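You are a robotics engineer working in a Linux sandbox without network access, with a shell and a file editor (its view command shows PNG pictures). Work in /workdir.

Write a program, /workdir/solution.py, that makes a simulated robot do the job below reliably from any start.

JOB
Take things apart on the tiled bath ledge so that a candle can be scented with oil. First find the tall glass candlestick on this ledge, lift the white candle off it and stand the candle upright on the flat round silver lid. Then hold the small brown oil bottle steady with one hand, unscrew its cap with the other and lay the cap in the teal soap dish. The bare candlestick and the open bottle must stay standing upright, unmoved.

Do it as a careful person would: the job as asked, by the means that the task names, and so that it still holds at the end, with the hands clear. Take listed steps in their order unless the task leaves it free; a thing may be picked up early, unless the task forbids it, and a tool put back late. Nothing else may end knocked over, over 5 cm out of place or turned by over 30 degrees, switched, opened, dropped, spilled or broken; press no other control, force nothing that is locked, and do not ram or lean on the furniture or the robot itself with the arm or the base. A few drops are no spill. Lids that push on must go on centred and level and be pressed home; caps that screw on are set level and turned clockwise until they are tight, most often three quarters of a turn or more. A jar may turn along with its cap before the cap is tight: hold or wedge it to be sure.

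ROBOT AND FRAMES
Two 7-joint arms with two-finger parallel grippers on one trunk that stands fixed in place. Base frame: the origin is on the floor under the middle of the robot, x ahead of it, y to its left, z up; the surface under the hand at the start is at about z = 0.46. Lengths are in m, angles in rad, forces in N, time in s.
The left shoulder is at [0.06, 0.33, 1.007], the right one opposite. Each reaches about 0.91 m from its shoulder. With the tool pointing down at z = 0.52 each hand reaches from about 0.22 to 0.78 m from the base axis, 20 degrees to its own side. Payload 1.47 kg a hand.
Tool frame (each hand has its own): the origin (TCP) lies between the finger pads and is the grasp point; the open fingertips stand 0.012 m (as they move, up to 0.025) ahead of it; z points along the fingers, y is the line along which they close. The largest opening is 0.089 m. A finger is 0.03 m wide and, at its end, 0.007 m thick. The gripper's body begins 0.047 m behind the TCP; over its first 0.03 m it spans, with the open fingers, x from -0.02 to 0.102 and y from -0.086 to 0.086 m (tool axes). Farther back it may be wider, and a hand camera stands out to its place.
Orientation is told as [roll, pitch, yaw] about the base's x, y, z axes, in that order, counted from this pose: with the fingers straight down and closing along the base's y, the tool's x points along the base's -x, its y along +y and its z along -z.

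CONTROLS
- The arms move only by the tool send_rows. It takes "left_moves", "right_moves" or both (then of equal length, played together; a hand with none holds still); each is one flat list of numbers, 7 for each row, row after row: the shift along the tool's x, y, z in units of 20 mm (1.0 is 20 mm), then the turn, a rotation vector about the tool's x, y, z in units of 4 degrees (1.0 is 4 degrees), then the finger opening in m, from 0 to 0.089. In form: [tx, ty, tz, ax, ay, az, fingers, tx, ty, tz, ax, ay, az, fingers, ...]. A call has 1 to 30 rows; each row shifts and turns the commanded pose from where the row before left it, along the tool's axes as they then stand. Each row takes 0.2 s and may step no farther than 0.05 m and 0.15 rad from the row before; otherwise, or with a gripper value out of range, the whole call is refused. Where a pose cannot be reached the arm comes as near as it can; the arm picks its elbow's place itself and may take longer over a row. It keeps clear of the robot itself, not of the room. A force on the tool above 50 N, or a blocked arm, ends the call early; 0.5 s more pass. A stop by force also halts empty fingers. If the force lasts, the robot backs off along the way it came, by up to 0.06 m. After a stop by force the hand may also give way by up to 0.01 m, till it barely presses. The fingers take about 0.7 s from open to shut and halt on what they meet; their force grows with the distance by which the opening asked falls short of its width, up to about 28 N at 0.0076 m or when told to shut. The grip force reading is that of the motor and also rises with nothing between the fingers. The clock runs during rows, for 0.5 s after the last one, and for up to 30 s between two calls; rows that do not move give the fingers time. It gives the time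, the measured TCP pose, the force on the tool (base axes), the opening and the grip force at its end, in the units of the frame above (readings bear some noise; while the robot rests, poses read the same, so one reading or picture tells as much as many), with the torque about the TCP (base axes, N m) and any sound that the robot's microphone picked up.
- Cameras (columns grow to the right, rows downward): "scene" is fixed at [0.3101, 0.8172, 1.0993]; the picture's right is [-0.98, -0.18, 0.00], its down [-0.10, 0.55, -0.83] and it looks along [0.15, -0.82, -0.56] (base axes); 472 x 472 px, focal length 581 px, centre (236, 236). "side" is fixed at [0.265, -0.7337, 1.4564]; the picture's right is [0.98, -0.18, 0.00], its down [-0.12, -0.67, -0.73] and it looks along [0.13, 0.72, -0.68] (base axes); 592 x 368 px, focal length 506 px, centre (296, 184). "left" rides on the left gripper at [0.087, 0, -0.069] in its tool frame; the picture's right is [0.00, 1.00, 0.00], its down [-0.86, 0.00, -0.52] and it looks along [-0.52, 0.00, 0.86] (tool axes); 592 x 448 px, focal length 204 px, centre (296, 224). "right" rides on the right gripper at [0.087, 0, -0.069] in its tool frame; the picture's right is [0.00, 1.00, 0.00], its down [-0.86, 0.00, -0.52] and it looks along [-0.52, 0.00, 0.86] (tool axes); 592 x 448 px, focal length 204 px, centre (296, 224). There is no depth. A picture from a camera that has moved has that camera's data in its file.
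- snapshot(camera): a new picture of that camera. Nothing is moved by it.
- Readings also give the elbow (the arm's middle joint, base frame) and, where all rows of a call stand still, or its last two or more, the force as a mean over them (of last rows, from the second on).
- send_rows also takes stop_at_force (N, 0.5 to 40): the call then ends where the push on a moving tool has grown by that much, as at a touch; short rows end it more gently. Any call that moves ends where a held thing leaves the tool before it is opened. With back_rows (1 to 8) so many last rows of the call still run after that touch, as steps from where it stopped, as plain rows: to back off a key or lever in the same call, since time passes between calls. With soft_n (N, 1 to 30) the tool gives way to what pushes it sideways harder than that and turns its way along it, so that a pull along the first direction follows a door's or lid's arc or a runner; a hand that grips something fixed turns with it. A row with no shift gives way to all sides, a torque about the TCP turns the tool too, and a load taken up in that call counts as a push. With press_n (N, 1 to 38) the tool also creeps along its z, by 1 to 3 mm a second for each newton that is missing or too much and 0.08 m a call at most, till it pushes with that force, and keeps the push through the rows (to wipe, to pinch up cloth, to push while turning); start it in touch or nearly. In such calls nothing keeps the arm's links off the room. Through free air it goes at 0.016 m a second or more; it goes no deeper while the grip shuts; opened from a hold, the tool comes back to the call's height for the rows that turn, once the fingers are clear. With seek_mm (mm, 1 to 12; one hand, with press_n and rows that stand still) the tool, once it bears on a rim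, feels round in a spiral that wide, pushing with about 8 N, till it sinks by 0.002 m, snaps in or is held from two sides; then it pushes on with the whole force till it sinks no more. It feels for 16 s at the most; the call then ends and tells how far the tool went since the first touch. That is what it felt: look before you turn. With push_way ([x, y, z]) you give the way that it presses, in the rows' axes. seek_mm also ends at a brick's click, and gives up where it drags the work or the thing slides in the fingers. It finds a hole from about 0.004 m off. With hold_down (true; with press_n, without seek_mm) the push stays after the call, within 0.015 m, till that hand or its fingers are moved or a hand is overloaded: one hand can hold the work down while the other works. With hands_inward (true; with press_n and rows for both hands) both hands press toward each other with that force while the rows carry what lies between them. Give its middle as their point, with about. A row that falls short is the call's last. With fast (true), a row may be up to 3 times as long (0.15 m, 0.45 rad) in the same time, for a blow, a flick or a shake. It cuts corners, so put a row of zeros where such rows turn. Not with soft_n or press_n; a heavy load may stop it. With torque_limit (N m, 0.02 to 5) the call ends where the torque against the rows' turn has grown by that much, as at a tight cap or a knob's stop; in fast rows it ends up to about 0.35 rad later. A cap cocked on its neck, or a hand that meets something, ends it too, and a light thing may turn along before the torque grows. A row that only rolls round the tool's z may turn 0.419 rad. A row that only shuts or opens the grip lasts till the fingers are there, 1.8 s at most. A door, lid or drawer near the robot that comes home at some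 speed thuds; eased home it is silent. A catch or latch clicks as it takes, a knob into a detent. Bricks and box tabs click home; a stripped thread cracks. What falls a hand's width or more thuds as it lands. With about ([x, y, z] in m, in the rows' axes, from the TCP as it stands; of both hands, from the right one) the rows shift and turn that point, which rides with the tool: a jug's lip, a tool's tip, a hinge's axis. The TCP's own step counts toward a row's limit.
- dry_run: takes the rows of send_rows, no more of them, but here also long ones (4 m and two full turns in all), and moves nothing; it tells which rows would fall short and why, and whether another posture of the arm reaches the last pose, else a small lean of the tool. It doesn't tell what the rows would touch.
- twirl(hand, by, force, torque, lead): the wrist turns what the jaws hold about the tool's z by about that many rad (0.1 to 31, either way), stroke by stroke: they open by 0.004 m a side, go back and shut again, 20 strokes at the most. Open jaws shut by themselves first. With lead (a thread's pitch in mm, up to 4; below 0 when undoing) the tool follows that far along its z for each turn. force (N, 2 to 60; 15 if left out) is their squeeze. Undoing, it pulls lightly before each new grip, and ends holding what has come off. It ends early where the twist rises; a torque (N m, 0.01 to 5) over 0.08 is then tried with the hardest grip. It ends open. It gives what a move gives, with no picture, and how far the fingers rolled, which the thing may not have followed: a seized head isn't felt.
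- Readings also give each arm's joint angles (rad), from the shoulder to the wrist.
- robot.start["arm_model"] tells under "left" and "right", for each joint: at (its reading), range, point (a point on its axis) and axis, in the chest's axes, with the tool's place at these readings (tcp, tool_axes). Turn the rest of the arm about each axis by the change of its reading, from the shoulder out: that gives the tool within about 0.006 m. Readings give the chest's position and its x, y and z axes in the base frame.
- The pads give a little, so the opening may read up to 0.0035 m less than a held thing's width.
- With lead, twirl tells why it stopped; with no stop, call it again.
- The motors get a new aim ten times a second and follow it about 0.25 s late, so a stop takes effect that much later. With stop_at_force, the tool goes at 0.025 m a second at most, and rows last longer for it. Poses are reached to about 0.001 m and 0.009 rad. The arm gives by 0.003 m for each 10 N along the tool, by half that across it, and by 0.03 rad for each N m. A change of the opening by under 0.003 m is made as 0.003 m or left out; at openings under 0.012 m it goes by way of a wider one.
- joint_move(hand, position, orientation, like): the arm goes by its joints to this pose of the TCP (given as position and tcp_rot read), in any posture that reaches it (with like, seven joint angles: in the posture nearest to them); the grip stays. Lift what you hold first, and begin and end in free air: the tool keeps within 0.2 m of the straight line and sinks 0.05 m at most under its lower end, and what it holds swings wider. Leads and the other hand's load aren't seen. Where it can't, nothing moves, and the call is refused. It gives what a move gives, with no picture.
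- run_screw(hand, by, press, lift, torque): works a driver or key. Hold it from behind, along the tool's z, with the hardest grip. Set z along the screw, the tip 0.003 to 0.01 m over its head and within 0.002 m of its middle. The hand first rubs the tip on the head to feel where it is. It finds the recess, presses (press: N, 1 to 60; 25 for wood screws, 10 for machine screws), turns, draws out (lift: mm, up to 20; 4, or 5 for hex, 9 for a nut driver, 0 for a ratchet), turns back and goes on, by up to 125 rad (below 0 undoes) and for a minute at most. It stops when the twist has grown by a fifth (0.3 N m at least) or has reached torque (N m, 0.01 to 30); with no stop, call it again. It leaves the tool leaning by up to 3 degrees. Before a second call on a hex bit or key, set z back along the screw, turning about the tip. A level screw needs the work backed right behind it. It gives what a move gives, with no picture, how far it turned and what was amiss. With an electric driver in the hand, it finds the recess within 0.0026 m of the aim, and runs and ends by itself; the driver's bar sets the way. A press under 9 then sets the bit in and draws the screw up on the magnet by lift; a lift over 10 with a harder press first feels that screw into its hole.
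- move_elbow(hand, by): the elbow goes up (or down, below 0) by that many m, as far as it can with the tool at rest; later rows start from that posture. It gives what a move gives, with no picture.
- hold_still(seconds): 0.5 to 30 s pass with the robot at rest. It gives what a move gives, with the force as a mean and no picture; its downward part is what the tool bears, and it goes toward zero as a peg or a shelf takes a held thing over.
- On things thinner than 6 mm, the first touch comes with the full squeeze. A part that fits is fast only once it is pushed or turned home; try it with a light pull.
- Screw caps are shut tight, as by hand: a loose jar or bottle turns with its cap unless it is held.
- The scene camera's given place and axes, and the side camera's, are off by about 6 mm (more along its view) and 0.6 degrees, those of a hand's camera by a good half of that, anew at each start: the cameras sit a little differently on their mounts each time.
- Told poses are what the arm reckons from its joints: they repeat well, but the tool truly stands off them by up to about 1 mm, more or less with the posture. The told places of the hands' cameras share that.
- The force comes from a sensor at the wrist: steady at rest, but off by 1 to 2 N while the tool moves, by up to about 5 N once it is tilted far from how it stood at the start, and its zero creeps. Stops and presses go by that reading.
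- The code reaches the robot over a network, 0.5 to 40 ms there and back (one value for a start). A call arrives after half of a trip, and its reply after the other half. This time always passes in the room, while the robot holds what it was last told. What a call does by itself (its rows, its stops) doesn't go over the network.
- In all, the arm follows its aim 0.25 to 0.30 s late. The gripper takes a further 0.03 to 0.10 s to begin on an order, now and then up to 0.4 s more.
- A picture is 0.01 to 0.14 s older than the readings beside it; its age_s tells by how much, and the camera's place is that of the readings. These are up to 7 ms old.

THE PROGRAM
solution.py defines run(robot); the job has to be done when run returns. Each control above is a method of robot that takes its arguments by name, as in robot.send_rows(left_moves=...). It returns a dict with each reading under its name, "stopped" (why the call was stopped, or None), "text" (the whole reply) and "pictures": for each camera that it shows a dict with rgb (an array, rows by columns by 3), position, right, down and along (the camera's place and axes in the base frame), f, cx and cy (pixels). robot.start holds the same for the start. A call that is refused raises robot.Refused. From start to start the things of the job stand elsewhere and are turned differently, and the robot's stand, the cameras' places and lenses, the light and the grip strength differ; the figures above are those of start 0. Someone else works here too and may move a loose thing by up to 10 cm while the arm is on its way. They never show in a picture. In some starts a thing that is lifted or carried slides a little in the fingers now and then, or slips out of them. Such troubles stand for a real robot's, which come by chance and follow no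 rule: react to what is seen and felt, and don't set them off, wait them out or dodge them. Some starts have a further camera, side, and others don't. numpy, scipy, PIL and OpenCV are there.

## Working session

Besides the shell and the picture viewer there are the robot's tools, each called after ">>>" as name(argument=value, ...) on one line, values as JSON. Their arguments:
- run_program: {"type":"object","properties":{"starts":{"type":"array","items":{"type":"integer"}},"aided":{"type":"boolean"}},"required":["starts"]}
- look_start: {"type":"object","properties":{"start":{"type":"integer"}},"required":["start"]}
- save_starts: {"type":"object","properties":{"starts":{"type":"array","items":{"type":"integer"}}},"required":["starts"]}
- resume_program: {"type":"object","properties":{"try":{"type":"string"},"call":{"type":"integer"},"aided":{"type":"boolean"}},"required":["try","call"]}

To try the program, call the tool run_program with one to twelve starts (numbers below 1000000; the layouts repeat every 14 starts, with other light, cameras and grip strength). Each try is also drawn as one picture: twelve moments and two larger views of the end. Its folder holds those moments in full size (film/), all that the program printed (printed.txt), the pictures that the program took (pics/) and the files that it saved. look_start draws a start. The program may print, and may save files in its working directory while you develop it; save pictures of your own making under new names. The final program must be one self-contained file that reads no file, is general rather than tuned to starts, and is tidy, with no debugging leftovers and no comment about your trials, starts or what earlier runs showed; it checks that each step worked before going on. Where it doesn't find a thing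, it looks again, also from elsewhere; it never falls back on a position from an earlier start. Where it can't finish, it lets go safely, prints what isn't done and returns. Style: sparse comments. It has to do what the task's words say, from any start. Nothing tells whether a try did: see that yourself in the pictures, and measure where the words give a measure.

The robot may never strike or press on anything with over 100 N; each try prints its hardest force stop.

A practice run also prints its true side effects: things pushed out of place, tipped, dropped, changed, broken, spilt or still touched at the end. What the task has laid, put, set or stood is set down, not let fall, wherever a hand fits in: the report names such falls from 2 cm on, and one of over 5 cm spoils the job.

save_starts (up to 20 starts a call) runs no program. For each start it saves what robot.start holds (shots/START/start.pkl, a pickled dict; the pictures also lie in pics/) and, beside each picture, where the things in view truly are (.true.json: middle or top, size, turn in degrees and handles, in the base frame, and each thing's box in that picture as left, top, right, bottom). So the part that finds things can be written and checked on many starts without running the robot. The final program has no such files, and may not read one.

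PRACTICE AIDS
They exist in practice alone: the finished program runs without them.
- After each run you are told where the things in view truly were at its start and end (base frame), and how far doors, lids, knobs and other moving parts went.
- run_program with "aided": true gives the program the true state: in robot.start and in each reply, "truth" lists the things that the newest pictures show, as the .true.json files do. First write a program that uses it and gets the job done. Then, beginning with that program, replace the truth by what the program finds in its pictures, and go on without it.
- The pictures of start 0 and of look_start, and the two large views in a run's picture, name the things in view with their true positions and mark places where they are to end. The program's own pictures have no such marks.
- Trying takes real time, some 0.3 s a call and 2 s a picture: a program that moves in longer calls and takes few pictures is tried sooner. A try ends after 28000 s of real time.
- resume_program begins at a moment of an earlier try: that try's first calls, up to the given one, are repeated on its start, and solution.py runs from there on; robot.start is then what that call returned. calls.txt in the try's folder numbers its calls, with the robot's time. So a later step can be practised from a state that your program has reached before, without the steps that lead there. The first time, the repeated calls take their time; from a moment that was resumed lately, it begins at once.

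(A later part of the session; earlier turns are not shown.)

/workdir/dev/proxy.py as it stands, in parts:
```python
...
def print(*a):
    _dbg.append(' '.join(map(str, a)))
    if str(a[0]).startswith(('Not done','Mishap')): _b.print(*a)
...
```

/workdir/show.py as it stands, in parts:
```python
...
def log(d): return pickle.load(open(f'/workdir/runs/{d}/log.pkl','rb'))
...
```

>>> run_program(starts=[200,201,202,203,204,205,206,207])

```text
start 200: the program ran to its end; ended at 199 s after 137 calls; force stops 0; side effects: none; picture: runs/013_start200/film.png
truly, at the start (base frame, m): pillar candle middle [0.661, -0.155, 0.666], turned -175.0 degrees; candle lid middle [0.693, 0.156, 0.466], turned -45.0 degrees; oil dropper bottle middle [0.544, 0.106, 0.5], turned -45.0 degrees; soap on dish top [0.527, 0.236, 0.47], turned 131.0 degrees; tall glass candlestick middle [0.661, -0.155, 0.548], turned -175.0 degrees; lid middle [0.728, -0.445, 0.848], turned -125.0 degrees; clay mask jar middle [0.728, -0.445, 0.825], turned -125.0 degrees; first table drawer middle [0.51, -0.485, 0.682], slid to 0.0 (shut 0.0, open 0.34); silk rose middle [0.724, -0.023, 0.559], turned -45.0 degrees; stylus middle [0.611, -0.582, 0.805], turned -37.0 degrees; silk rose middle [0.798, -0.073, 0.553], turned -45.0 degrees; leaf sprig middle [0.776, 0.013, 0.57], turned -45.0 degrees; makeup brush middle [0.711, -0.548, 0.816], turned -41.0 degrees; soap dish middle [0.527, 0.236, 0.472], turned 131.0 degrees; lid middle [0.544, 0.106, 0.534], turned -45.0 degrees; hand towel middle [0.942, -0.308, 0.986], its own corners [[1.004, -0.229, 0.828], [0.854, -0.362, 0.831], [0.884, -0.389, 0.829], [1.025, -0.247, 0.836]], 9% lying open
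truly, at the end (base frame, m): pillar candle middle [0.693, 0.158, 0.503], turned -152.0 degrees; candle lid middle [0.693, 0.156, 0.466], turned -45.0 degrees; oil dropper bottle middle [0.545, 0.104, 0.5], turned -46.0 degrees; soap on dish top [0.527, 0.236, 0.47], turned 131.0 degrees; tall glass candlestick middle [0.661, -0.155, 0.548], turned -175.0 degrees; lid middle [0.728, -0.445, 0.848], turned -125.0 degrees; clay mask jar middle [0.728, -0.445, 0.825], turned -125.0 degrees; hand towel middle [0.942, -0.308, 0.986], its own corners [[1.004, -0.229, 0.828], [0.854, -0.362, 0.831], [0.884, -0.389, 0.829], [1.025, -0.247, 0.836]], 9% lying open; lid middle [0.526, 0.235, 0.478], turned -111.0 degrees; soap dish middle [0.527, 0.236, 0.472], turned 131.0 degrees; leaf sprig middle [0.875, 0.122, 0.563], turned -45.0 degrees; stylus middle [0.611, -0.582, 0.805], turned -37.0 degrees; leaf sprig middle [0.776, 0.013, 0.57], turned -45.0 degrees; makeup brush middle [0.711, -0.548, 0.816], turned -41.0 degrees; first table drawer middle [0.51, -0.485, 0.682], slid to 0.0 (shut 0.0, open 0.34); silk rose middle [0.845, 0.098, 0.551], turned -45.0 degrees
truly, parts that move: first table drawer slides from 0 (shut) to 340 (open) mm: 0 at the start, 0 to 0 on the way, 0 at the end

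start 201: the program ran to its end; ended at 240 s after 184 calls; force stops 0; side effects: none; picture: runs/013_start201/film.png
truly, at the start (base frame, m): pillar candle middle [0.619, 0.048, 0.666], turned -173.0 degrees; candle lid middle [0.693, 0.156, 0.466], turned -45.0 degrees; oil dropper bottle middle [0.544, 0.106, 0.5], turned -45.0 degrees; soap on dish top [0.473, 0.221, 0.47], turned -133.0 degrees; tall glass candlestick middle [0.619, 0.048, 0.548], turned -173.0 degrees; silk rose middle [0.724, -0.024, 0.559], turned -45.0 degrees; lid middle [0.544, 0.106, 0.534], turned -45.0 degrees; leaf sprig middle [0.776, 0.013, 0.57], turned -45.0 degrees; soap dish middle [0.473, 0.221, 0.472], turned -133.0 degrees; silk rose middle [0.798, -0.073, 0.553], turned -45.0 degrees; clay mask jar middle [0.728, -0.445, 0.825], turned -125.0 degrees; first table drawer middle [0.509, -0.486, 0.682], slid to 0.0 (shut 0.0, open 0.34); silk rose middle [0.812, 0.039, 0.56], turned -45.0 degrees
truly, at the end (base frame, m): pillar candle middle [0.694, 0.157, 0.503], turned 161.0 degrees; candle lid middle [0.693, 0.156, 0.466], turned -45.0 degrees; oil dropper bottle middle [0.545, 0.105, 0.5], turned -44.0 degrees; soap on dish top [0.469, 0.22, 0.47], turned -131.0 degrees; tall glass candlestick middle [0.619, 0.048, 0.548], turned -173.0 degrees; lid middle [0.728, -0.445, 0.848], turned -125.0 degrees; clay mask jar middle [0.728, -0.445, 0.825], turned -125.0 degrees; hand towel middle [0.942, -0.308, 0.986], its own corners [[1.004, -0.23, 0.828], [0.854, -0.362, 0.831], [0.884, -0.39, 0.829], [1.025, -0.248, 0.836]], 9% lying open; lid middle [0.471, 0.223, 0.477], turned -112.0 degrees; soap dish middle [0.469, 0.22, 0.472], turned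 -131.0 degrees; first table drawer middle [0.509, -0.486, 0.682], slid to 0.0 (shut 0.0, open 0.34); leaf sprig middle [0.776, 0.013, 0.57], turned -45.0 degrees; leaf sprig middle [0.875, 0.121, 0.563], turned -45.0 degrees; silk rose middle [0.845, 0.098, 0.551], turned -45.0 degrees
truly, parts that move: first table drawer slides from 0 (shut) to 340 (open) mm: 0 at the start, 0 to 0 on the way, 0 at the end

start 202: the program ran to its end; ended at 197 s after 137 calls; force stops 0; side effects: none; picture: runs/013_start202/film.png
truly, at the start (base frame, m): pillar candle middle [0.69, -0.198, 0.666], turned 74.0 degrees; candle lid middle [0.728, 0.12, 0.466], turned -45.0 degrees; oil dropper bottle middle [0.58, 0.071, 0.5], turned -45.0 degrees; soap on dish top [0.727, 0.373, 0.47], turned -1.0 degrees; tall glass candlestick middle [0.69, -0.198, 0.548], turned 74.0 degrees; lid middle [0.764, -0.481, 0.848], turned -125.0 degrees; clay mask jar middle [0.764, -0.481, 0.825], turned -125.0 degrees; silk rose middle [0.76, -0.059, 0.559], turned -45.0 degrees; leaf sprig middle [0.811, -0.022, 0.57], turned -45.0 degrees; silk rose middle [0.833, -0.108, 0.553], turned -45.0 degrees; hand towel middle [0.977, -0.343, 0.986], its own corners [[1.039, -0.264, 0.828], [0.889, -0.397, 0.831], [0.919, -0.425, 0.829], [1.061, -0.283, 0.836]], 9% lying open; silk rose middle [0.848, 0.004, 0.56], turned -45.0 degrees; lid middle [0.58, 0.071, 0.534], turned -45.0 degrees; first table drawer middle [0.545, -0.521, 0.682], slid to 0.0 (shut 0.0, open 0.34)
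truly, at the end (base frame, m): pillar candle middle [0.731, 0.118, 0.503], turned 97.0 degrees; candle lid middle [0.728, 0.121, 0.466], turned -45.0 degrees; oil dropper bottle middle [0.58, 0.071, 0.5], turned -45.0 degrees; soap on dish top [0.727, 0.373, 0.47], turned -1.0 degrees; tall glass candlestick middle [0.69, -0.198, 0.548], turned 74.0 degrees; lid middle [0.764, -0.481, 0.848], turned -125.0 degrees; clay mask jar middle [0.764, -0.481, 0.825], turned -125.0 degrees; lid middle [0.73, 0.377, 0.478], turned -108.0 degrees; soap dish middle [0.727, 0.373, 0.472], turned -1.0 degrees; hand towel middle [0.977, -0.343, 0.986], its own corners [[1.039, -0.264, 0.828], [0.889, -0.397, 0.831], [0.919, -0.425, 0.829], [1.061, -0.283, 0.836]], 9% lying open; leaf sprig middle [0.91, 0.086, 0.563], turned -45.0 degrees; silk rose middle [0.932, 0.124, 0.548], turned -45.0 degrees; silk rose middle [0.88, 0.063, 0.551], turned -45.0 degrees; jar candle middle [0.897, 0.257, 0.499], turned -44.0 degrees
truly, parts that move: first table drawer slides from 0 (shut) to 340 (open) mm: 0 at the start, 0 to 0 on the way, 0 at the end

start 203: the program ran to its end; ended at 203 s after 137 calls; force stops 0; side effects: none; picture: runs/013_start203/film.png
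truly, at the start (base frame, m): pillar candle middle [0.597, -0.068, 0.666], turned -56.0 degrees; candle lid middle [0.693, 0.156, 0.466], turned -45.0 degrees; oil dropper bottle middle [0.544, 0.106, 0.5], turned -45.0 degrees; soap on dish top [0.694, 0.419, 0.47], turned 138.0 degrees; tall glass candlestick middle [0.597, -0.068, 0.548], turned -56.0 degrees; lid middle [0.544, 0.106, 0.534], turned -45.0 degrees; silk rose middle [0.724, -0.023, 0.559], turned -45.0 degrees; lid middle [0.728, -0.445, 0.848], turned -125.0 degrees; clay mask jar middle [0.728, -0.445, 0.825], turned -125.0 degrees; leaf sprig middle [0.776, 0.013, 0.57], turned -45.0 degrees; first table drawer middle [0.51, -0.485, 0.682], slid to 0.0 (shut 0.0, open 0.34); silk rose middle [0.798, -0.073, 0.553], turned -45.0 degrees
truly, at the end (base frame, m): pillar candle middle [0.693, 0.155, 0.503], turned -40.0 degrees; candle lid middle [0.693, 0.156, 0.466], turned -45.0 degrees; oil dropper bottle middle [0.545, 0.104, 0.5], turned -47.0 degrees; soap on dish top [0.694, 0.419, 0.47], turned 138.0 degrees; tall glass candlestick middle [0.597, -0.068, 0.548], turned -56.0 degrees; lid middle [0.728, -0.445, 0.848], turned -125.0 degrees; clay mask jar middle [0.728, -0.445, 0.825], turned -125.0 degrees; hand towel middle [0.942, -0.308, 0.986], its own corners [[1.004, -0.229, 0.828], [0.854, -0.362, 0.831], [0.884, -0.389, 0.829], [1.025, -0.247, 0.836]], 9% lying open; lid middle [0.693, 0.416, 0.478], turned -112.0 degrees; soap dish middle [0.694, 0.419, 0.472], turned 138.0 degrees; leaf sprig middle [0.875, 0.122, 0.563], turned -45.0 degrees; stylus middle [0.611, -0.582, 0.805], turned -37.0 degrees; silk rose middle [0.897, 0.159, 0.548], turned -45.0 degrees; first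 table drawer middle [0.51, -0.485, 0.682], slid to 0.0 (shut 0.0, open 0.34); silk rose middle [0.845, 0.098, 0.551], turned -45.0 degrees
truly, parts that move: first table drawer slides from 0 (shut) to 340 (open) mm: 0 at the start, 0 to 0 on the way, 0 at the end

start 204: the program ran to its end; ended at 195 s after 137 calls; force stops 0; side effects: none; picture: runs/013_start204/film.png
truly, at the start (base frame, m): pillar candle middle [0.702, -0.041, 0.666], turned -45.0 degrees; candle lid middle [0.693, 0.227, 0.466], turned -45.0 degrees; oil dropper bottle middle [0.544, 0.177, 0.5], turned -45.0 degrees; soap on dish top [0.53, 0.306, 0.47], turned 60.0 degrees; tall glass candlestick middle [0.702, -0.041, 0.548], turned -45.0 degrees; lid middle [0.544, 0.177, 0.534], turned -45.0 degrees; lid middle [0.728, -0.374, 0.848], turned -125.0 degrees; clay mask jar middle [0.728, -0.374, 0.825], turned -125.0 degrees; silk rose middle [0.724, 0.047, 0.559], turned -45.0 degrees; leaf sprig middle [0.776, 0.084, 0.57], turned -45.0 degrees; soap dish middle [0.53, 0.306, 0.472], turned 60.0 degrees; silk rose middle [0.798, -0.002, 0.553], turned -45.0 degrees; first table drawer middle [0.51, -0.415, 0.682], slid to 0.0 (shut 0.0, open 0.34)
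truly, at the end (base frame, m): pillar candle middle [0.7, 0.221, 0.503], turned -23.0 degrees; candle lid middle [0.693, 0.227, 0.466], turned -45.0 degrees; oil dropper bottle middle [0.545, 0.176, 0.5], turned -46.0 degrees; soap on dish top [0.53, 0.306, 0.47], turned 60.0 degrees; tall glass candlestick middle [0.702, -0.041, 0.548], turned -45.0 degrees; lid middle [0.728, -0.374, 0.848], turned -125.0 degrees; hand towel middle [0.942, -0.237, 0.986], its own corners [[1.004, -0.158, 0.828], [0.854, -0.291, 0.831], [0.884, -0.319, 0.829], [1.025, -0.177, 0.836]], 9% lying open; makeup brush middle [0.711, -0.477, 0.816], turned -41.0 degrees; lid middle [0.529, 0.303, 0.478], turned -106.0 degrees; soap dish middle [0.53, 0.306, 0.472], turned 60.0 degrees; jar candle middle [0.756, 0.444, 0.499], turned -96.0 degrees; leaf sprig middle [0.875, 0.192, 0.563], turned -45.0 degrees; leaf sprig middle [0.776, 0.084, 0.57], turned -45.0 degrees; silk rose middle [0.845, 0.169, 0.551], turned -45.0 degrees; silk rose middle [0.812, 0.11, 0.56], turned -45.0 degrees; silk rose middle [0.897, 0.23, 0.548], turned -45.0 degrees
truly, parts that move: first table drawer slides from 0 (shut) to 340 (open) mm: 0 at the start, 0 to 0 on the way, 0 at the end

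start 205: the program ran to its end; ended at 202 s after 141 calls; force stops 0; side effects: none; picture: runs/013_start205/film.png
truly, at the start (base frame, m): pillar candle middle [0.737, -0.076, 0.666], turned -45.0 degrees; candle lid middle [0.728, 0.191, 0.466], turned -45.0 degrees; oil dropper bottle middle [0.58, 0.141, 0.5], turned -45.0 degrees; soap on dish top [0.505, 0.231, 0.47], turned -27.0 degrees; tall glass candlestick middle [0.737, -0.076, 0.548], turned -45.0 degrees; tablet middle [0.534, -0.704, 0.805], turned -137.0 degrees; stylus middle [0.646, -0.547, 0.805], turned -37.0 degrees; makeup brush middle [0.746, -0.513, 0.816], turned -41.0 degrees; first table drawer middle [0.545, -0.45, 0.682], slid to 0.0 (shut 0.0, open 0.34); charging stand middle [0.852, -0.739, 0.869], turned -135.0 degrees; candle lighter middle [0.38, -0.865, 0.81], turned -45.0 degrees; lid middle [0.764, -0.41, 0.848], turned -125.0 degrees; clay mask jar middle [0.764, -0.41, 0.825], turned -125.0 degrees; hairbrush middle [0.959, -0.568, 0.82], turned -42.0 degrees; second table drawer middle [0.211, -0.784, 0.682], slid to 0.0 (shut 0.0, open 0.34); lid middle [0.58, 0.141, 0.534], turned -45.0 degrees
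truly, at the end (base frame, m): pillar candle middle [0.727, 0.191, 0.503], turned -21.0 degrees; candle lid middle [0.728, 0.191, 0.466], turned -45.0 degrees; oil dropper bottle middle [0.581, 0.139, 0.5], turned -43.0 degrees; soap on dish top [0.505, 0.231, 0.47], turned -27.0 degrees; tall glass candlestick middle [0.737, -0.076, 0.548], turned -45.0 degrees; lid middle [0.764, -0.41, 0.848], turned -125.0 degrees; clay mask jar middle [0.764, -0.41, 0.825], turned -125.0 degrees; hand towel middle [0.977, -0.273, 0.986], its own corners [[1.039, -0.194, 0.828], [0.889, -0.327, 0.831], [0.919, -0.354, 0.829], [1.06, -0.212, 0.836]], 9% lying open; lid middle [0.504, 0.228, 0.478], turned -103.0 degrees; stylus middle [0.646, -0.547, 0.805], turned -37.0 degrees; jar candle middle [0.728, 0.403, 0.499], turned 3.0 degrees; first table drawer middle [0.545, -0.45, 0.682], slid to 0.0 (shut 0.0, open 0.34); soap dish middle [0.505, 0.231, 0.472], turned -27.0 degrees; makeup brush middle [0.746, -0.513, 0.816], turned -41.0 degrees; leaf sprig middle [0.811, 0.048, 0.57], turned -45.0 degrees; leaf sprig middle [0.911, 0.157, 0.563], turned -45.0 degrees
truly, parts that move: first table drawer slides from 0 (shut) to 340 (open) mm: 0 at the start, 0 to 0 on the way, 0 at the end; second table drawer slides from 0 (shut) to 340 (open) mm: 0 at the start, 0 to 0 on the way, 0 at the end

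start 206: the program ran to its end; ended at 291 s after 202 calls; force stops 0; side effects: none; picture: runs/013_start206/film.png
truly, at the start (base frame, m): pillar candle middle [0.515, -0.029, 0.666], turned -70.0 degrees; candle lid middle [0.658, 0.191, 0.466], turned -45.0 degrees; oil dropper bottle middle [0.509, 0.141, 0.5], turned -45.0 degrees; soap on dish top [0.662, 0.355, 0.47], turned -48.0 degrees; tall glass candlestick middle [0.515, -0.029, 0.548], turned -70.0 degrees; silk rose middle [0.689, 0.012, 0.559], turned -45.0 degrees; lid middle [0.509, 0.141, 0.534], turned -45.0 degrees; first table drawer middle [0.474, -0.45, 0.682], slid to 0.0 (shut 0.0, open 0.34); leaf sprig middle [0.741, 0.048, 0.57], turned -45.0 degrees; silk rose middle [0.763, -0.038, 0.553], turned -45.0 degrees; clay mask jar middle [0.693, -0.41, 0.825], turned -125.0 degrees; soap dish middle [0.662, 0.355, 0.472], turned -48.0 degrees; silk rose middle [0.777, 0.074, 0.56], turned -45.0 degrees
truly, at the end (base frame, m): pillar candle middle [0.658, 0.192, 0.503], turned -69.0 degrees; candle lid middle [0.658, 0.191, 0.466], turned -45.0 degrees; oil dropper bottle middle [0.509, 0.141, 0.5], turned -46.0 degrees; soap on dish top [0.662, 0.355, 0.47], turned -48.0 degrees; tall glass candlestick middle [0.515, -0.029, 0.548], turned -70.0 degrees; lid middle [0.693, -0.41, 0.848], turned -125.0 degrees; hand towel middle [0.906, -0.273, 0.986], its own corners [[0.968, -0.194, 0.828], [0.818, -0.327, 0.831], [0.848, -0.354, 0.829], [0.99, -0.212, 0.836]], 9% lying open; lid middle [0.663, 0.355, 0.478], turned -134.0 degrees; makeup brush middle [0.675, -0.513, 0.816], turned -41.0 degrees; soap dish middle [0.662, 0.355, 0.472], turned -48.0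 degrees; leaf sprig middle [0.84, 0.157, 0.563], turned -45.0 degrees; silk rose middle [0.81, 0.133, 0.551], turned -45.0 degrees; silk rose middle [0.861, 0.194, 0.548], turned -45.0 degrees; leaf sprig middle [0.741, 0.048, 0.57], turned -45.0 degrees; silk rose middle [0.777, 0.074, 0.56], turned -45.0 degrees; silk rose middle [0.88, 0.163, 0.549], turned -45.0 degrees
truly, parts that move: first table drawer slides from 0 (shut) to 340 (open) mm: 0 at the start, 0 to 0 on the way, 0 at the end

start 207: the program ran to its end; ended at 198 s after 137 calls; force stops 0; side effects: none; picture: runs/013_start207/film.png
truly, at the start (base frame, m): pillar candle middle [0.555, -0.054, 0.666], turned -65.0 degrees; candle lid middle [0.728, 0.12, 0.466], turned -45.0 degrees; oil dropper bottle middle [0.58, 0.071, 0.5], turned -45.0 degrees; soap on dish top [0.726, 0.372, 0.47], turned -46.0 degrees; tall glass candlestick middle [0.555, -0.054, 0.548], turned -65.0 degrees; lid middle [0.58, 0.071, 0.534], turned -45.0 degrees; silk rose middle [0.76, -0.059, 0.559], turned -45.0 degrees; first table drawer middle [0.545, -0.521, 0.682], slid to 0.0 (shut 0.0, open 0.34); leaf sprig middle [0.811, -0.022, 0.57], turned -45.0 degrees
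truly, at the end (base frame, m): pillar candle middle [0.728, 0.12, 0.503], turned -83.0 degrees; candle lid middle [0.728, 0.121, 0.466], turned -45.0 degrees; oil dropper bottle middle [0.58, 0.07, 0.5], turned -45.0 degrees; soap on dish top [0.726, 0.372, 0.47], turned -46.0 degrees; tall glass candlestick middle [0.555, -0.054, 0.548], turned -65.0 degrees; lid middle [0.764, -0.481, 0.848], turned -125.0 degrees; clay mask jar middle [0.764, -0.481, 0.825], turned -125.0 degrees; lid middle [0.725, 0.372, 0.478], turned -49.0 degrees; soap dish middle [0.726, 0.372, 0.472], turned -46.0 degrees; hand towel middle [0.977, -0.343, 0.986], its own corners [[1.039, -0.264, 0.828], [0.889, -0.397, 0.831], [0.919, -0.425, 0.829], [1.061, -0.283, 0.836]], 9% lying open; leaf sprig middle [0.91, 0.086, 0.563], turned -45.0 degrees; silk rose middle [0.932, 0.124, 0.548], turned -45.0 degrees; silk rose middle [0.88, 0.063, 0.551], turned -45.0 degrees
truly, parts that move: first table drawer slides from 0 (shut) to 340 (open) mm: 0 at the start, 0 to 0 on the way, 0 at the end
```

```bash
cd /workdir; for s in 201 206 204; do echo == $s; cut -c1-150 runs/013_start$s/dbg.txt | tail -n +6; done
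```

```text
== 201
plan the candle 0.044 ([Pose(position=array([0.5606, 0.0981, 0.8   ]), azimuth=-40, dip=45), Pose(position=array([0.5606, 0.0981, 0.7528]), azimuth=-4
find candle 1 [0.6202 0.0481 0.695 ] [0.62  0.048 0.695]
find candle 1 [0.62  0.048 0.695] [0.6202 0.048  0.695 ]
plan the lid 0.044 (Pose(position=array([0.6394, 0.2727, 0.602 ]), azimuth=-65, dip=45), Pose(position=array([0.6563, 0.2364, 0.542 ]), azimuth=-65, d
find lid 1 [0.6938 0.156  0.472 ] [0.6935 0.156  0.472 ]
find lid 1 [0.6935 0.156  0.472 ] [0.6937 0.1557 0.472 ]
touch stopped in row 1 [ 0.0008 -0.0002  0.0047] [-0.2 -0.3  1. ]
find candle 1 [0.6937 0.1557 0.532 ] [0.6947 0.157  0.532 ]
find lid 1 [0.6937 0.1557 0.472 ] [0.6938 0.1561 0.472 ]
find bottle 1 [0.545  0.1052 0.543 ] [0.546  0.1068 0.543 ]
plan the bottle 0.0171 (35, 110, 70, 100)
find bottle 1 [0.546  0.1068 0.543 ] [0.5465 0.1064 0.543 ]
find bottle 1 [0.5465 0.1064 0.543 ] [0.546  0.1051 0.543 ]
pull [-2.2 -5.1] 0.0235
pull [-1.4 -4.5] 0.0235
pull [-1.3 -4.2] 0.0231
pull [-0.9 -4.9] 0.0231
pull [-1.6 -5. ] 0.0231
pull [-1.3 -4.9] 0.0235
pull [-1.8 -5.2] 0.0235
pull [-0.9 -4.9] 0.0235
pull [-1.3 -5.1] 0.0231
pull [0.6 0.3] 0.0231
plan the dish 0.025 Pose(position=array([0.4736, 0.2284, 0.5007]), azimuth=95, dip=110)
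find dish 1 [0.474 0.224 0.468] [0.474 0.22  0.468]
touch stopped in row 1 [ 0.0006  0.0008 -0.0051] [ 0.3 -0.5  0.9]
loose 0.92 [0.471 0.218 0.478]
find candle 3 [0.6947 0.157  0.532 ] [0.6948 0.1572 0.532 ]
find lid 3 [0.6938 0.1561 0.472 ] [0.6942 0.1562 0.472 ]
find dish 3 [0.474 0.22  0.468] [0.47  0.222 0.468]
loose 0.95 [0.47  0.222 0.478]
== 206
plan the candle 0.0443 ([Pose(position=array([0.4565, 0.0111, 0.8   ]), azimuth=-35, dip=50), Pose(position=array([0.4565, 0.0111, 0.7593]), azimuth=-
find candle 1 [ 0.5144 -0.0295  0.695 ] [ 0.5144 -0.0278  0.695 ]
find candle 1 [ 0.5144 -0.0278  0.695 ] [ 0.5142 -0.0277  0.695 ]
plan the lid 0.0443 (Pose(position=array([0.5601, 0.2603, 0.602 ]), azimuth=-35, dip=50), Pose(position=array([0.5929, 0.2373, 0.542 ]), azimuth=-35, 
find lid 1 [0.6584 0.1914 0.472 ] [0.6562 0.1926 0.472 ]
find lid 1 [0.6562 0.1926 0.472 ] [0.6563 0.1924 0.472 ]
touch stopped in row 1 [-0.0001  0.0005  0.0003] [ 0.6  0.  -0.1]
find candle 1 [0.6563 0.1924 0.532 ] [0.6568 0.1937 0.532 ]
find lid 1 [0.6563 0.1924 0.472 ] [0.6565 0.1927 0.472 ]
find bottle 1 [0.5098 0.1416 0.543 ] [0.5105 0.141  0.543 ]
plan the bottle 0.0292 (25, 90, -5, 55)
find bottle 1 [0.5105 0.141  0.543 ] [0.5093 0.1412 0.543 ]
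find bottle 1 [0.5093 0.1412 0.543 ] [0.5081 0.1425 0.543 ]
pull [-0.5 -2.4] 0.0236
pull [ 0.1 -2.7] 0.0232
pull [ 1.5 -1.2] 0.0232
pull [ 1.3 -1.1] 0.0232
pull [ 0.6 -2.5] 0.0232
pull [ 0.5 -2.6] 0.0232
pull [ 0.8 -1.6] 0.0232
pull [ 1.  -1.9] 0.0232
pull [ 0.7 -2.6] 0.0232
pull [ 0.2 -2.8] 0.0232
pull [-0.8 -3.5] 0.0232
pull [ 0.5 -0.2] 0.0232
plan the dish 0.025 Pose(position=array([0.664, 0.358, 0.496]), azimuth=50, dip=90)
find dish 1 [0.664 0.358 0.468] [0.662 0.354 0.468]
touch stopped in row 1 [ 0.001  -0.0002  0.0015] [-0.2 -0.2  0.6]
loose 0.95 [0.661 0.353 0.478]
find candle 3 [0.6568 0.1937 0.532 ] [0.6588 0.1922 0.532 ]
find lid 3 [0.6565 0.1927 0.472 ] [0.6586 0.1913 0.472 ]
find dish 3 [0.662 0.354 0.468] [0.664 0.356 0.468]
loose 0.91 [0.665 0.358 0.478]
== 204
plan the candle 0.0443 ([Pose(position=array([0.6628, 0.0166, 0.8   ]), azimuth=-55, dip=50), Pose(position=array([0.6628, 0.0166, 0.7593]), azimuth=-
find candle 1 [ 0.7033 -0.0413  0.695 ] [ 0.7029 -0.0414  0.695 ]
find candle 1 [ 0.7029 -0.0414  0.695 ] [ 0.703  -0.0413  0.695 ]
plan the lid 0.0443 (Pose(position=array([0.5959, 0.2954, 0.602 ]), azimuth=-35, dip=50), Pose(position=array([0.6286, 0.2724, 0.542 ]), azimuth=-35, 
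find lid 1 [0.6942 0.2265 0.472 ] [0.6939 0.2265 0.472 ]
find lid 1 [0.6939 0.2265 0.472 ] [0.6941 0.2265 0.472 ]
touch stopped in row 3 [-0.0001  0.      0.0228] [ 0.9 -0.1  0.1]
find candle 1 [0.6941 0.2265 0.532 ] [0.7015 0.2207 0.532 ]
find lid 1 [0.6941 0.2265 0.472 ] [0.6943 0.2264 0.472 ]
find bottle 1 [0.5457 0.1765 0.543 ] [0.5452 0.1771 0.543 ]
plan the bottle 0.0292 (25, 90, -5, 55)
find bottle 1 [0.5452 0.1771 0.543 ] [0.5458 0.1769 0.543 ]
find bottle 1 [0.5458 0.1769 0.543 ] [0.5457 0.1764 0.543 ]
pull [ 0.3 -3.2] 0.0235
pull [-1.6 -4.4] 0.0235
pull [-1.4 -3.9] 0.0231
pull [-1.2 -3.8] 0.0235
pull [0.3 0.2] 0.0235
plan the dish 0.025 Pose(position=array([0.532, 0.308, 0.496]), azimuth=50, dip=90)
find dish 1 [0.532 0.308 0.468] [0.53  0.304 0.468]
touch stopped in row 1 [-0.0005 -0.0004  0.0004] [ 0.1 -0.3  1.1]
loose 0.95 [0.527 0.301 0.478]
find candle 3 [0.7015 0.2207 0.532 ] [0.7019 0.2207 0.532 ]
find lid 3 [0.6943 0.2264 0.472 ] [0.6947 0.2265 0.472 ]
find dish 3 [0.53  0.304 0.468] [0.532 0.306 0.468]
loose 0.92 [0.53  0.304 0.478]
```

```bash
cd /workdir && python3 show.py "
for i,(n,k,o) in enumerate(log('013_start206')):
    if 62<=i<=180 and n=='send_rows' and (len(k.get('left_moves',[]))>70 and o['left_gripper_width']<.03 or 'right_moves' in k): print(i,o['clock'],o['left_position'],o['left_gripper_width'],o['left_finger_force'],o['left_force'],o['left_moment'],'R',o['right_gripper_width'],o['right_finger_force'],o['right_force'],o['right_moment'])
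"; python3 show.py "table('013_start204',24,44)"; python3 show.py "sheet('013_start204',range(20,45),5,.9,crop=(100,448,120,472))"
```

```text
65 100.6 [0.5087, 0.1402, 0.5542] 0.0236 27.9 [-0.5, -4.8, 1.8] [-0.1, 0.03, -0.03] R 0.0312 27.4 [2.0, 3.5, -1.3] [0.01, -0.07, 0.25]
74 113.8 [0.5075, 0.1407, 0.5536] 0.0232 27.7 [0.2, -4.5, 1.5] [-0.17, 0.2, -0.03] R 0.0312 27.6 [1.8, 4.1, -1.2] [0.02, -0.29, 0.28]
83 127.2 [0.5074, 0.1412, 0.5544] 0.0232 28.1 [0.3, -6.4, 2.6] [-0.28, 0.22, -0.03] R 0.0312 28.7 [1.9, 6.5, -1.5] [-0.04, -0.27, 0.27]
92 140.6 [0.5079, 0.1428, 0.5546] 0.0232 27.4 [0.9, -7.6, 3.2] [-0.28, 0.23, -0.04] R 0.0312 27.7 [1.3, 6.6, -1.6] [0.02, -0.34, 0.36]
102 155.6 [0.5082, 0.1414, 0.5556] 0.0232 27.7 [0.0, -4.5, 1.6] [-0.18, 0.03, -0.01] R 0.0312 27.4 [2.0, 4.5, -1.6] [0.03, -0.14, 0.21]
111 169.1 [0.5079, 0.142, 0.5559] 0.0232 27.8 [-0.1, -4.7, 2.1] [-0.2, 0.18, -0.02] R 0.0312 27.9 [1.7, 5.2, -1.5] [-0.04, -0.33, 0.19]
120 182.2 [0.5078, 0.1424, 0.5557] 0.0232 28.1 [1.2, -6.9, 2.8] [-0.23, 0.17, -0.04] R 0.0312 27.7 [0.7, 7.0, -1.9] [-0.05, -0.38, 0.22]
129 195.2 [0.5081, 0.1442, 0.5561] 0.0232 27.6 [1.2, -5.9, 2.1] [-0.18, 0.1, -0.03] R 0.0312 27.5 [0.6, 5.9, -1.7] [-0.07, -0.31, 0.24]
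138 208.2 [0.5081, 0.1438, 0.5558] 0.0232 27.9 [1.2, -6.9, 2.6] [-0.28, 0.07, -0.03] R 0.0312 27.3 [0.5, 6.7, -1.9] [0.04, -0.34, 0.24]
173 252.4 [0.5085, 0.1424, 0.5904] 0.0232 27.0 [-0.3, 0.0, 0.0] [-0.01, -0.05, 0.01] R 0.0604 0.1 [1.9, -0.1, -1.1] [0.07, -0.07, 0.15]
174 254.0 [0.5085, 0.1424, 0.5904] 0.0232 27.9 [-0.2, 0.0, 0.0] [-0.01, -0.03, 0.0] R 0.0604 0.0 [2.0, 0.0, -1.9] [0.11, -0.17, 0.14]
176 257.5 [0.6629, 0.358, 0.621] 0.0232 27.8 [0.0, -0.5, 0.3] [0.04, -0.01, 0.01] R 0.0604 0.1 [2.1, 0.0, -1.7] [0.11, -0.14, 0.15]
24 snap left
25 send l 36.5 [0.7035, -0.0423, 0.6753] w 0.0762 0.2 F [0.7, 0.0, 0.7] q [-2.3, -1.2, 2.6, 1.3, 1.7, 0.6, -1.7] 
26 send l 38.2 [0.7029, -0.0418, 0.6753] w 0.0503 26.5 F [0.4, 0.3, 0.8] q [-2.3, -1.2, 2.6, 1.3, 1.8, 0.6, -1.7] 
27 send l 39.7 [0.7035, -0.0411, 0.6891] w 0.0503 27.4 F [0.1, 0.0, -1.3] q [-2.3, -1.2, 2.6, 1.3, 1.7, 0.6, -1.7] 
28 send l 41.2 [0.6726, 0.0009, 0.7522] w 0.0503 26.9 F [0.8, -0.4, -1.0] q [-2.3, -0.9, 2.6, 1.6, 1.7, 0.6, -1.8] 
30 send l 45.6 [0.5975, 0.2955, 0.6009] w 0.0503 26.8 F [0.4, 0.2, -1.2] q [-2.5, -1.1, 2.5, 2.0, 2.3, 0.9, -2.4] 
31 hold l 46.6 [0.5973, 0.2951, 0.6009] w 0.0503 27.6 F [0.4, -0.2, -1.1] q [-2.5, -1.1, 2.5, 2.0, 2.3, 0.9, -2.4] 
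32 snap left
33 send l 47.8 [0.6287, 0.2723, 0.5412] w 0.0503 25.2 F [0.6, -0.1, -0.6] q [-2.6, -1.3, 2.6, 1.8, 2.4, 0.8, -2.4] 
34 hold l 48.8 [0.6284, 0.2724, 0.5416] w 0.0503 25.8 F [0.4, -0.2, -0.6] q [-2.6, -1.3, 2.6, 1.8, 2.4, 0.8, -2.4] 
35 snap left
36 send l 50.3 [0.6946, 0.2273, 0.542] w 0.0503 25.8 F [0.4, 0.0, -1.0] q [-2.5, -1.4, 2.5, 1.5, 2.3, 0.7, -2.1] 
37 send l 51.7 [0.6944, 0.2264, 0.5347] w 0.0503 25.4 F [0.7, -0.3, 0.0] q [-2.5, -1.4, 2.5, 1.5, 2.3, 0.7, -2.1] stopped in row 4 (left hand): the force on the too
38 send l 52.9 [0.694, 0.2265, 0.5348] w 0.0503 25.9 F [0.9, -0.1, 0.1] q [-2.5, -1.4, 2.5, 1.5, 2.3, 0.7, -2.1] stopped in row 3 (left hand): the force on the too
39 send l 54.0 [0.694, 0.2265, 0.5348] w 0.0765 0.0 F [1.1, 0.0, -0.2] q [-2.5, -1.4, 2.5, 1.5, 2.3, 0.7, -2.1] 
40 send l 55.6 [0.6466, 0.2589, 0.5809] w 0.0765 0.0 F [0.9, 0.3, 0.6] q [-2.5, -1.2, 2.5, 1.8, 2.4, 0.8, -2.2] 
41 hold l 56.6 [0.6466, 0.2589, 0.5808] w 0.0765 0.1 F [0.7, -0.2, 0.6] q [-2.5, -1.2, 2.5, 1.8, 2.4, 0.8, -2.2] 
42 snap left
43 send l 58.5 [0.6467, 0.2594, 0.8197] w 0.0765 0.0 F [1.1, -0.3, 0.0] q [-2.2, -0.6, 2.2, 2.1, 1.8, 0.7, -1.9] 
44 send l 60.0 [0.5206, 0.34, 0.8389] w 0.0765 0.1 F [1.1, -0.1, 0.4] q [-2.1, -0.1, 1.9, 2.5, 1.6, 0.6, -2.1] 
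```

View /workdir/o.png

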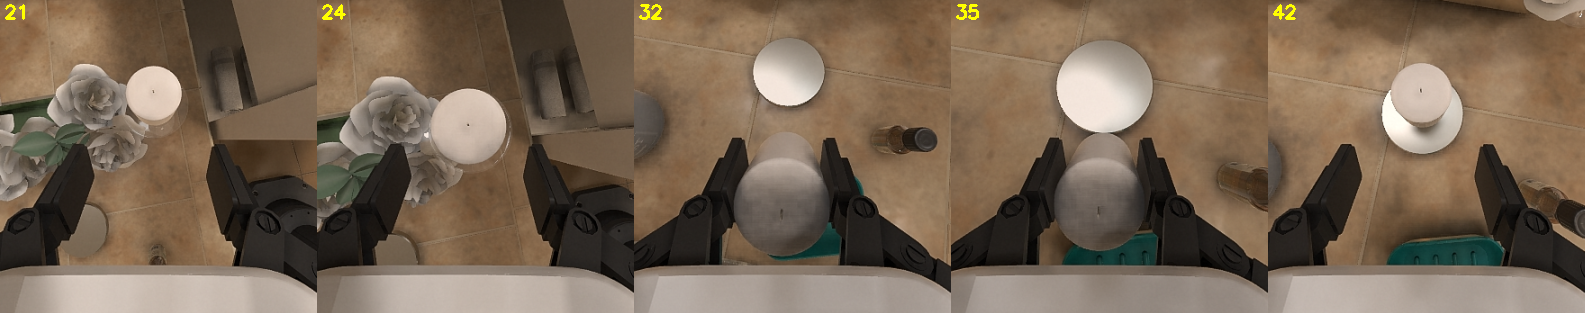

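>>> run_program(starts=[206], aided=true)

```text
start 206: the program ran to its end; ended at 342 s after 237 calls; force stops 0; side effects: none; picture: runs/014_start206/film.png
truly, at the start (base frame, m): pillar candle middle [0.515, -0.029, 0.666], turned -70.0 degrees; candle lid middle [0.658, 0.191, 0.466], turned -45.0 degrees; oil dropper bottle middle [0.509, 0.141, 0.5], turned -45.0 degrees; soap on dish top [0.662, 0.355, 0.47], turned -48.0 degrees; tall glass candlestick middle [0.515, -0.029, 0.548], turned -70.0 degrees; silk rose middle [0.689, 0.012, 0.559], turned -45.0 degrees; lid middle [0.509, 0.141, 0.534], turned -45.0 degrees; first table drawer middle [0.474, -0.45, 0.682], slid to 0.0 (shut 0.0, open 0.34); leaf sprig middle [0.741, 0.048, 0.57], turned -45.0 degrees; silk rose middle [0.763, -0.038, 0.553], turned -45.0 degrees; clay mask jar middle [0.693, -0.41, 0.825], turned -125.0 degrees; soap dish middle [0.662, 0.355, 0.472], turned -48.0 degrees; silk rose middle [0.777, 0.074, 0.56], turned -45.0 degrees
truly, at the end (base frame, m): pillar candle middle [0.658, 0.192, 0.503], turned -67.0 degrees; candle lid middle [0.658, 0.191, 0.466], turned -45.0 degrees; oil dropper bottle middle [0.506, 0.138, 0.5], turned -49.0 degrees; soap on dish top [0.662, 0.355, 0.47], turned -48.0 degrees; tall glass candlestick middle [0.515, -0.029, 0.548], turned -70.0 degrees; lid middle [0.693, -0.41, 0.848], turned -125.0 degrees; hand towel middle [0.906, -0.273, 0.986], its own corners [[0.968, -0.194, 0.828], [0.818, -0.327, 0.831], [0.848, -0.354, 0.829], [0.99, -0.212, 0.836]], 9% lying open; lid middle [0.659, 0.352, 0.478], turned -100.0 degrees; makeup brush middle [0.675, -0.513, 0.816], turned -41.0 degrees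; soap dish middle [0.662, 0.355, 0.472], turned -48.0 degrees; leaf sprig middle [0.84, 0.157, 0.563], turned -45.0 degrees; silk rose middle [0.81, 0.133, 0.551], turned -45.0 degrees; silk rose middle [0.861, 0.194, 0.548], turned -45.0 degrees; leaf sprig middle [0.741, 0.048, 0.57], turned -45.0 degrees; silk rose middle [0.777, 0.074, 0.56], turned -45.0 degrees; silk rose middle [0.88, 0.163, 0.549], turned -45.0 degrees
truly, parts that move: first table drawer slides from 0 (shut) to 340 (open) mm: 0 at the start, 0 to 0 on the way, 0 at the end
```

```bash
cd /workdir && cat >> show.py <<'E'
E
cat > t4.py <<'E'
import sys
from show import *
d=sys.argv[1]; a,b=int(sys.argv[2]),int(sys.argv[3])
for i,(n,k,o) in enumerate(log(d)):
    if a<=i<=b and n=='send_rows':
        T={t['name']:t for t in o.get('truth') or [] if t.get('centre',[0,0,9])[2]<.7}
        f=lambda n:(T[n]['centre'],T[n]['yaw'],T[n]['tilt']) if n in T else ''
        print(i,len(k.get('left_moves',[]))//7,o['left_position'],o['left_gripper_width'],o['left_force'],o['left_moment'][2],f('lid'),f('oil dropper bottle'))
E
ls runs | tail -1; python3 t4.py 014_start206 58 112
```

```text
014_start206
58 0 [0.5333, 0.1736, 0.6795] 0.076 [0.2, -0.3, 0.1] 0.01 ([0.51, 0.14, 0.535], -46.0, 0) ([0.51, 0.14, 0.5], -46.0, 0)
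59 10 [0.5094, 0.1412, 0.5981] 0.036 [0.1, 0.5, 0.3] 0.02 ([0.51, 0.14, 0.535], -46.0, 0) ([0.51, 0.14, 0.5], -46.0, 0)
62 5 [0.5086, 0.1421, 0.5529] 0.036 [0.0, -0.2, 0.1] 0.01 ([0.51, 0.14, 0.535], -46.0, 0) ([0.51, 0.14, 0.5], -46.0, 0)
63 1 [0.5088, 0.1409, 0.5529] 0.036 [-0.2, -0.2, 0.1] 0.01 ([0.51, 0.14, 0.535], -46.0, 0) ([0.51, 0.14, 0.5], -46.0, 0)
64 1 [0.5086, 0.1402, 0.553] 0.0236 [-0.1, -2.5, 0.2] -0.01 ([0.51, 0.141, 0.535], -46.0, 0) ([0.51, 0.141, 0.5], -46.0, 0)
65 12 [0.5095, 0.1392, 0.5536] 0.0236 [-0.8, -4.3, 0.7] -0.02 ([0.51, 0.141, 0.535], 14.0, 0) ([0.51, 0.141, 0.5], -46.0, 0)
66 1 [0.5098, 0.1395, 0.5543] 0.0236 [-0.2, -4.0, -1.0] -0.03 ([0.51, 0.141, 0.536], 14.0, 0) ([0.51, 0.142, 0.501], -46.0, 0)
68 1 [0.5095, 0.1401, 0.5557] 0.0236 [1.1, -3.6, -4.0] -0.02 ([0.51, 0.142, 0.537], 14.0, 0) ([0.51, 0.142, 0.502], -46.0, 0)
70 1 [0.5098, 0.1389, 0.554] 0.0236 [-0.8, -3.9, 0.5] -0.01 ([0.51, 0.141, 0.535], 14.0, 0) ([0.51, 0.141, 0.5], -46.0, 0)
71 1 [0.5098, 0.1394, 0.554] 0.0355 [0.2, -0.1, 0.1] 0.01 ([0.51, 0.139, 0.535], 14.0, 0) ([0.51, 0.14, 0.5], -46.0, 0)
72 13 [0.5077, 0.1428, 0.5522] 0.0355 [0.2, -0.2, -0.3] 0.01 ([0.509, 0.14, 0.535], 14.0, 0) ([0.509, 0.14, 0.5], -46.0, 0)
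73 1 [0.5078, 0.1408, 0.5527] 0.0232 [-0.6, -2.5, 0.3] -0.02 ([0.509, 0.141, 0.535], 16.0, 0) ([0.509, 0.141, 0.5], -46.0, 0)
74 12 [0.5082, 0.1398, 0.5536] 0.0232 [-0.5, -4.5, 1.4] -0.03 ([0.509, 0.142, 0.536], 76.0, 0) ([0.509, 0.142, 0.5], -46.0, 0)
75 1 [0.5084, 0.1401, 0.5542] 0.0232 [0.2, -3.6, -0.1] -0.02 ([0.509, 0.143, 0.537], 76.0, 0) ([0.509, 0.143, 0.501], -46.0, 0)
77 1 [0.5082, 0.1406, 0.5556] 0.0232 [1.2, -4.0, -3.2] -0.01 ([0.509, 0.143, 0.538], 76.0, 0) ([0.509, 0.143, 0.502], -46.0, 0)
79 1 [0.5084, 0.1403, 0.5537] 0.0232 [-0.2, -4.9, 1.3] 0.0 ([0.509, 0.143, 0.536], 76.0, 0) ([0.509, 0.143, 0.5], -46.0, 0)
80 1 [0.509, 0.1392, 0.5539] 0.0355 [0.1, -0.1, 0.0] 0.01 ([0.51, 0.139, 0.536], 75.0, 0) ([0.51, 0.139, 0.5], -46.0, 0)
81 13 [0.508, 0.1448, 0.5523] 0.0355 [1.0, -0.9, -0.2] 0.02 ([0.509, 0.14, 0.536], 59.0, 0) ([0.509, 0.14, 0.5], -46.0, 0)
82 1 [0.5076, 0.1418, 0.5537] 0.0236 [0.7, -4.9, 0.5] -0.01 ([0.509, 0.143, 0.537], 59.0, 0) ([0.509, 0.143, 0.501], -46.0, 0)
83 12 [0.5077, 0.1407, 0.5542] 0.0236 [0.9, -5.9, 0.8] -0.03 ([0.508, 0.143, 0.537], 119.0, 0) ([0.509, 0.143, 0.501], -46.0, 0)
84 1 [0.5076, 0.141, 0.5547] 0.0236 [1.2, -5.7, -0.5] -0.02 ([0.508, 0.144, 0.538], 119.0, 1) ([0.509, 0.144, 0.501], -46.0, 0)
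86 1 [0.5075, 0.1416, 0.5564] 0.0236 [2.3, -5.4, -3.1] -0.03 ([0.508, 0.144, 0.539], 119.0, 1) ([0.509, 0.144, 0.503], -46.0, 0)
88 1 [0.5077, 0.1407, 0.5542] 0.0236 [0.5, -5.9, 1.3] -0.03 ([0.509, 0.143, 0.537], 119.0, 0) ([0.509, 0.143, 0.501], -46.0, 0)
89 1 [0.5081, 0.1395, 0.5541] 0.0355 [0.2, -0.1, -0.1] 0.01 ([0.509, 0.14, 0.536], 119.0, 0) ([0.51, 0.14, 0.5], -46.0, 0)
90 13 [0.5086, 0.1465, 0.5534] 0.036 [1.9, -2.3, -0.1] 0.03 ([0.509, 0.141, 0.536], 73.0, 0) ([0.509, 0.141, 0.5], -46.0, 0)
91 1 [0.5084, 0.142, 0.5548] 0.0232 [0.5, -5.8, 1.0] 0.01 ([0.509, 0.143, 0.536], 73.0, 0) ([0.509, 0.143, 0.501], -46.0, 0)
92 12 [0.5085, 0.1412, 0.5547] 0.0232 [0.5, -6.6, 2.6] -0.02 ([0.508, 0.143, 0.537], 132.0, 0) ([0.509, 0.143, 0.5], -46.0, 0)
93 1 [0.5079, 0.1419, 0.5556] 0.0232 [1.8, -6.6, 0.5] -0.02 ([0.508, 0.144, 0.537], 132.0, 0) ([0.508, 0.144, 0.501], -46.0, 0)
95 1 [0.5083, 0.1423, 0.5567] 0.0232 [2.0, -6.3, -1.4] -0.03 ([0.508, 0.144, 0.538], 132.0, 0) ([0.508, 0.144, 0.502], -46.0, 0)
97 1 [0.5084, 0.1414, 0.5548] 0.0232 [0.8, -6.8, 2.5] -0.02 ([0.508, 0.143, 0.537], 132.0, 0) ([0.508, 0.143, 0.5], -46.0, 0)
98 1 [0.5084, 0.1399, 0.5549] 0.0355 [0.2, -0.2, 0.0] -0.01 ([0.51, 0.14, 0.537], 132.0, 0) ([0.51, 0.14, 0.5], -46.0, 0)
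99 13 [0.5086, 0.1469, 0.5541] 0.036 [1.6, -2.9, -0.2] 0.03 ([0.508, 0.142, 0.536], 68.0, 0) ([0.508, 0.142, 0.5], -46.0, 0)
100 1 [0.5085, 0.1431, 0.5548] 0.0232 [0.6, -6.7, 1.6] 0.0 ([0.508, 0.144, 0.536], 69.0, 0) ([0.508, 0.144, 0.501], -46.0, 0)
101 12 [0.5086, 0.1428, 0.5551] 0.0232 [-0.2, -7.3, 3.1] -0.02 ([0.508, 0.144, 0.537], 129.0, 0) ([0.508, 0.144, 0.5], -46.0, 0)
102 1 [0.5084, 0.143, 0.5562] 0.0232 [1.3, -6.8, 0.7] -0.01 ([0.508, 0.144, 0.538], 129.0, 1) ([0.508, 0.144, 0.501], -46.0, 0)
104 1 [0.5088, 0.1436, 0.5573] 0.0232 [2.5, -6.5, -1.7] -0.01 ([0.508, 0.145, 0.539], 129.0, 1) ([0.509, 0.145, 0.502], -46.0, 0)
106 1 [0.508, 0.1427, 0.5549] 0.0232 [1.0, -7.0, 2.5] 0.01 ([0.508, 0.144, 0.537], 129.0, 0) ([0.508, 0.144, 0.5], -46.0, 0)
107 1 [0.5083, 0.1409, 0.5549] 0.0355 [0.4, -0.3, 0.2] 0.01 ([0.509, 0.14, 0.536], 128.0, 0) ([0.51, 0.14, 0.5], -46.0, 0)
108 13 [0.5104, 0.1475, 0.5544] 0.036 [2.4, -3.5, -0.4] 0.05 ([0.507, 0.142, 0.536], 71.0, 0) ([0.507, 0.142, 0.5], -46.0, 0)
109 1 [0.5069, 0.1445, 0.5549] 0.0355 [0.4, -0.4, 0.2] 0.02 ([0.509, 0.14, 0.536], 70.0, 0) ([0.51, 0.14, 0.5], -46.0, 0)
110 1 [0.5069, 0.1414, 0.5561] 0.0236 [-0.5, -3.3, 0.7] -0.01 ([0.509, 0.142, 0.536], 70.0, 0) ([0.509, 0.142, 0.5], -46.0, 0)
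111 11 [0.5076, 0.1404, 0.5564] 0.0236 [-0.1, -5.2, 1.2] -0.02 ([0.508, 0.143, 0.537], 124.0, 0) ([0.508, 0.143, 0.5], -46.0, 0)
112 1 [0.5075, 0.1404, 0.5571] 0.0236 [0.4, -4.5, -0.1] -0.02 ([0.508, 0.143, 0.537], 125.0, 0) ([0.509, 0.143, 0.501], -46.0, 0)
```

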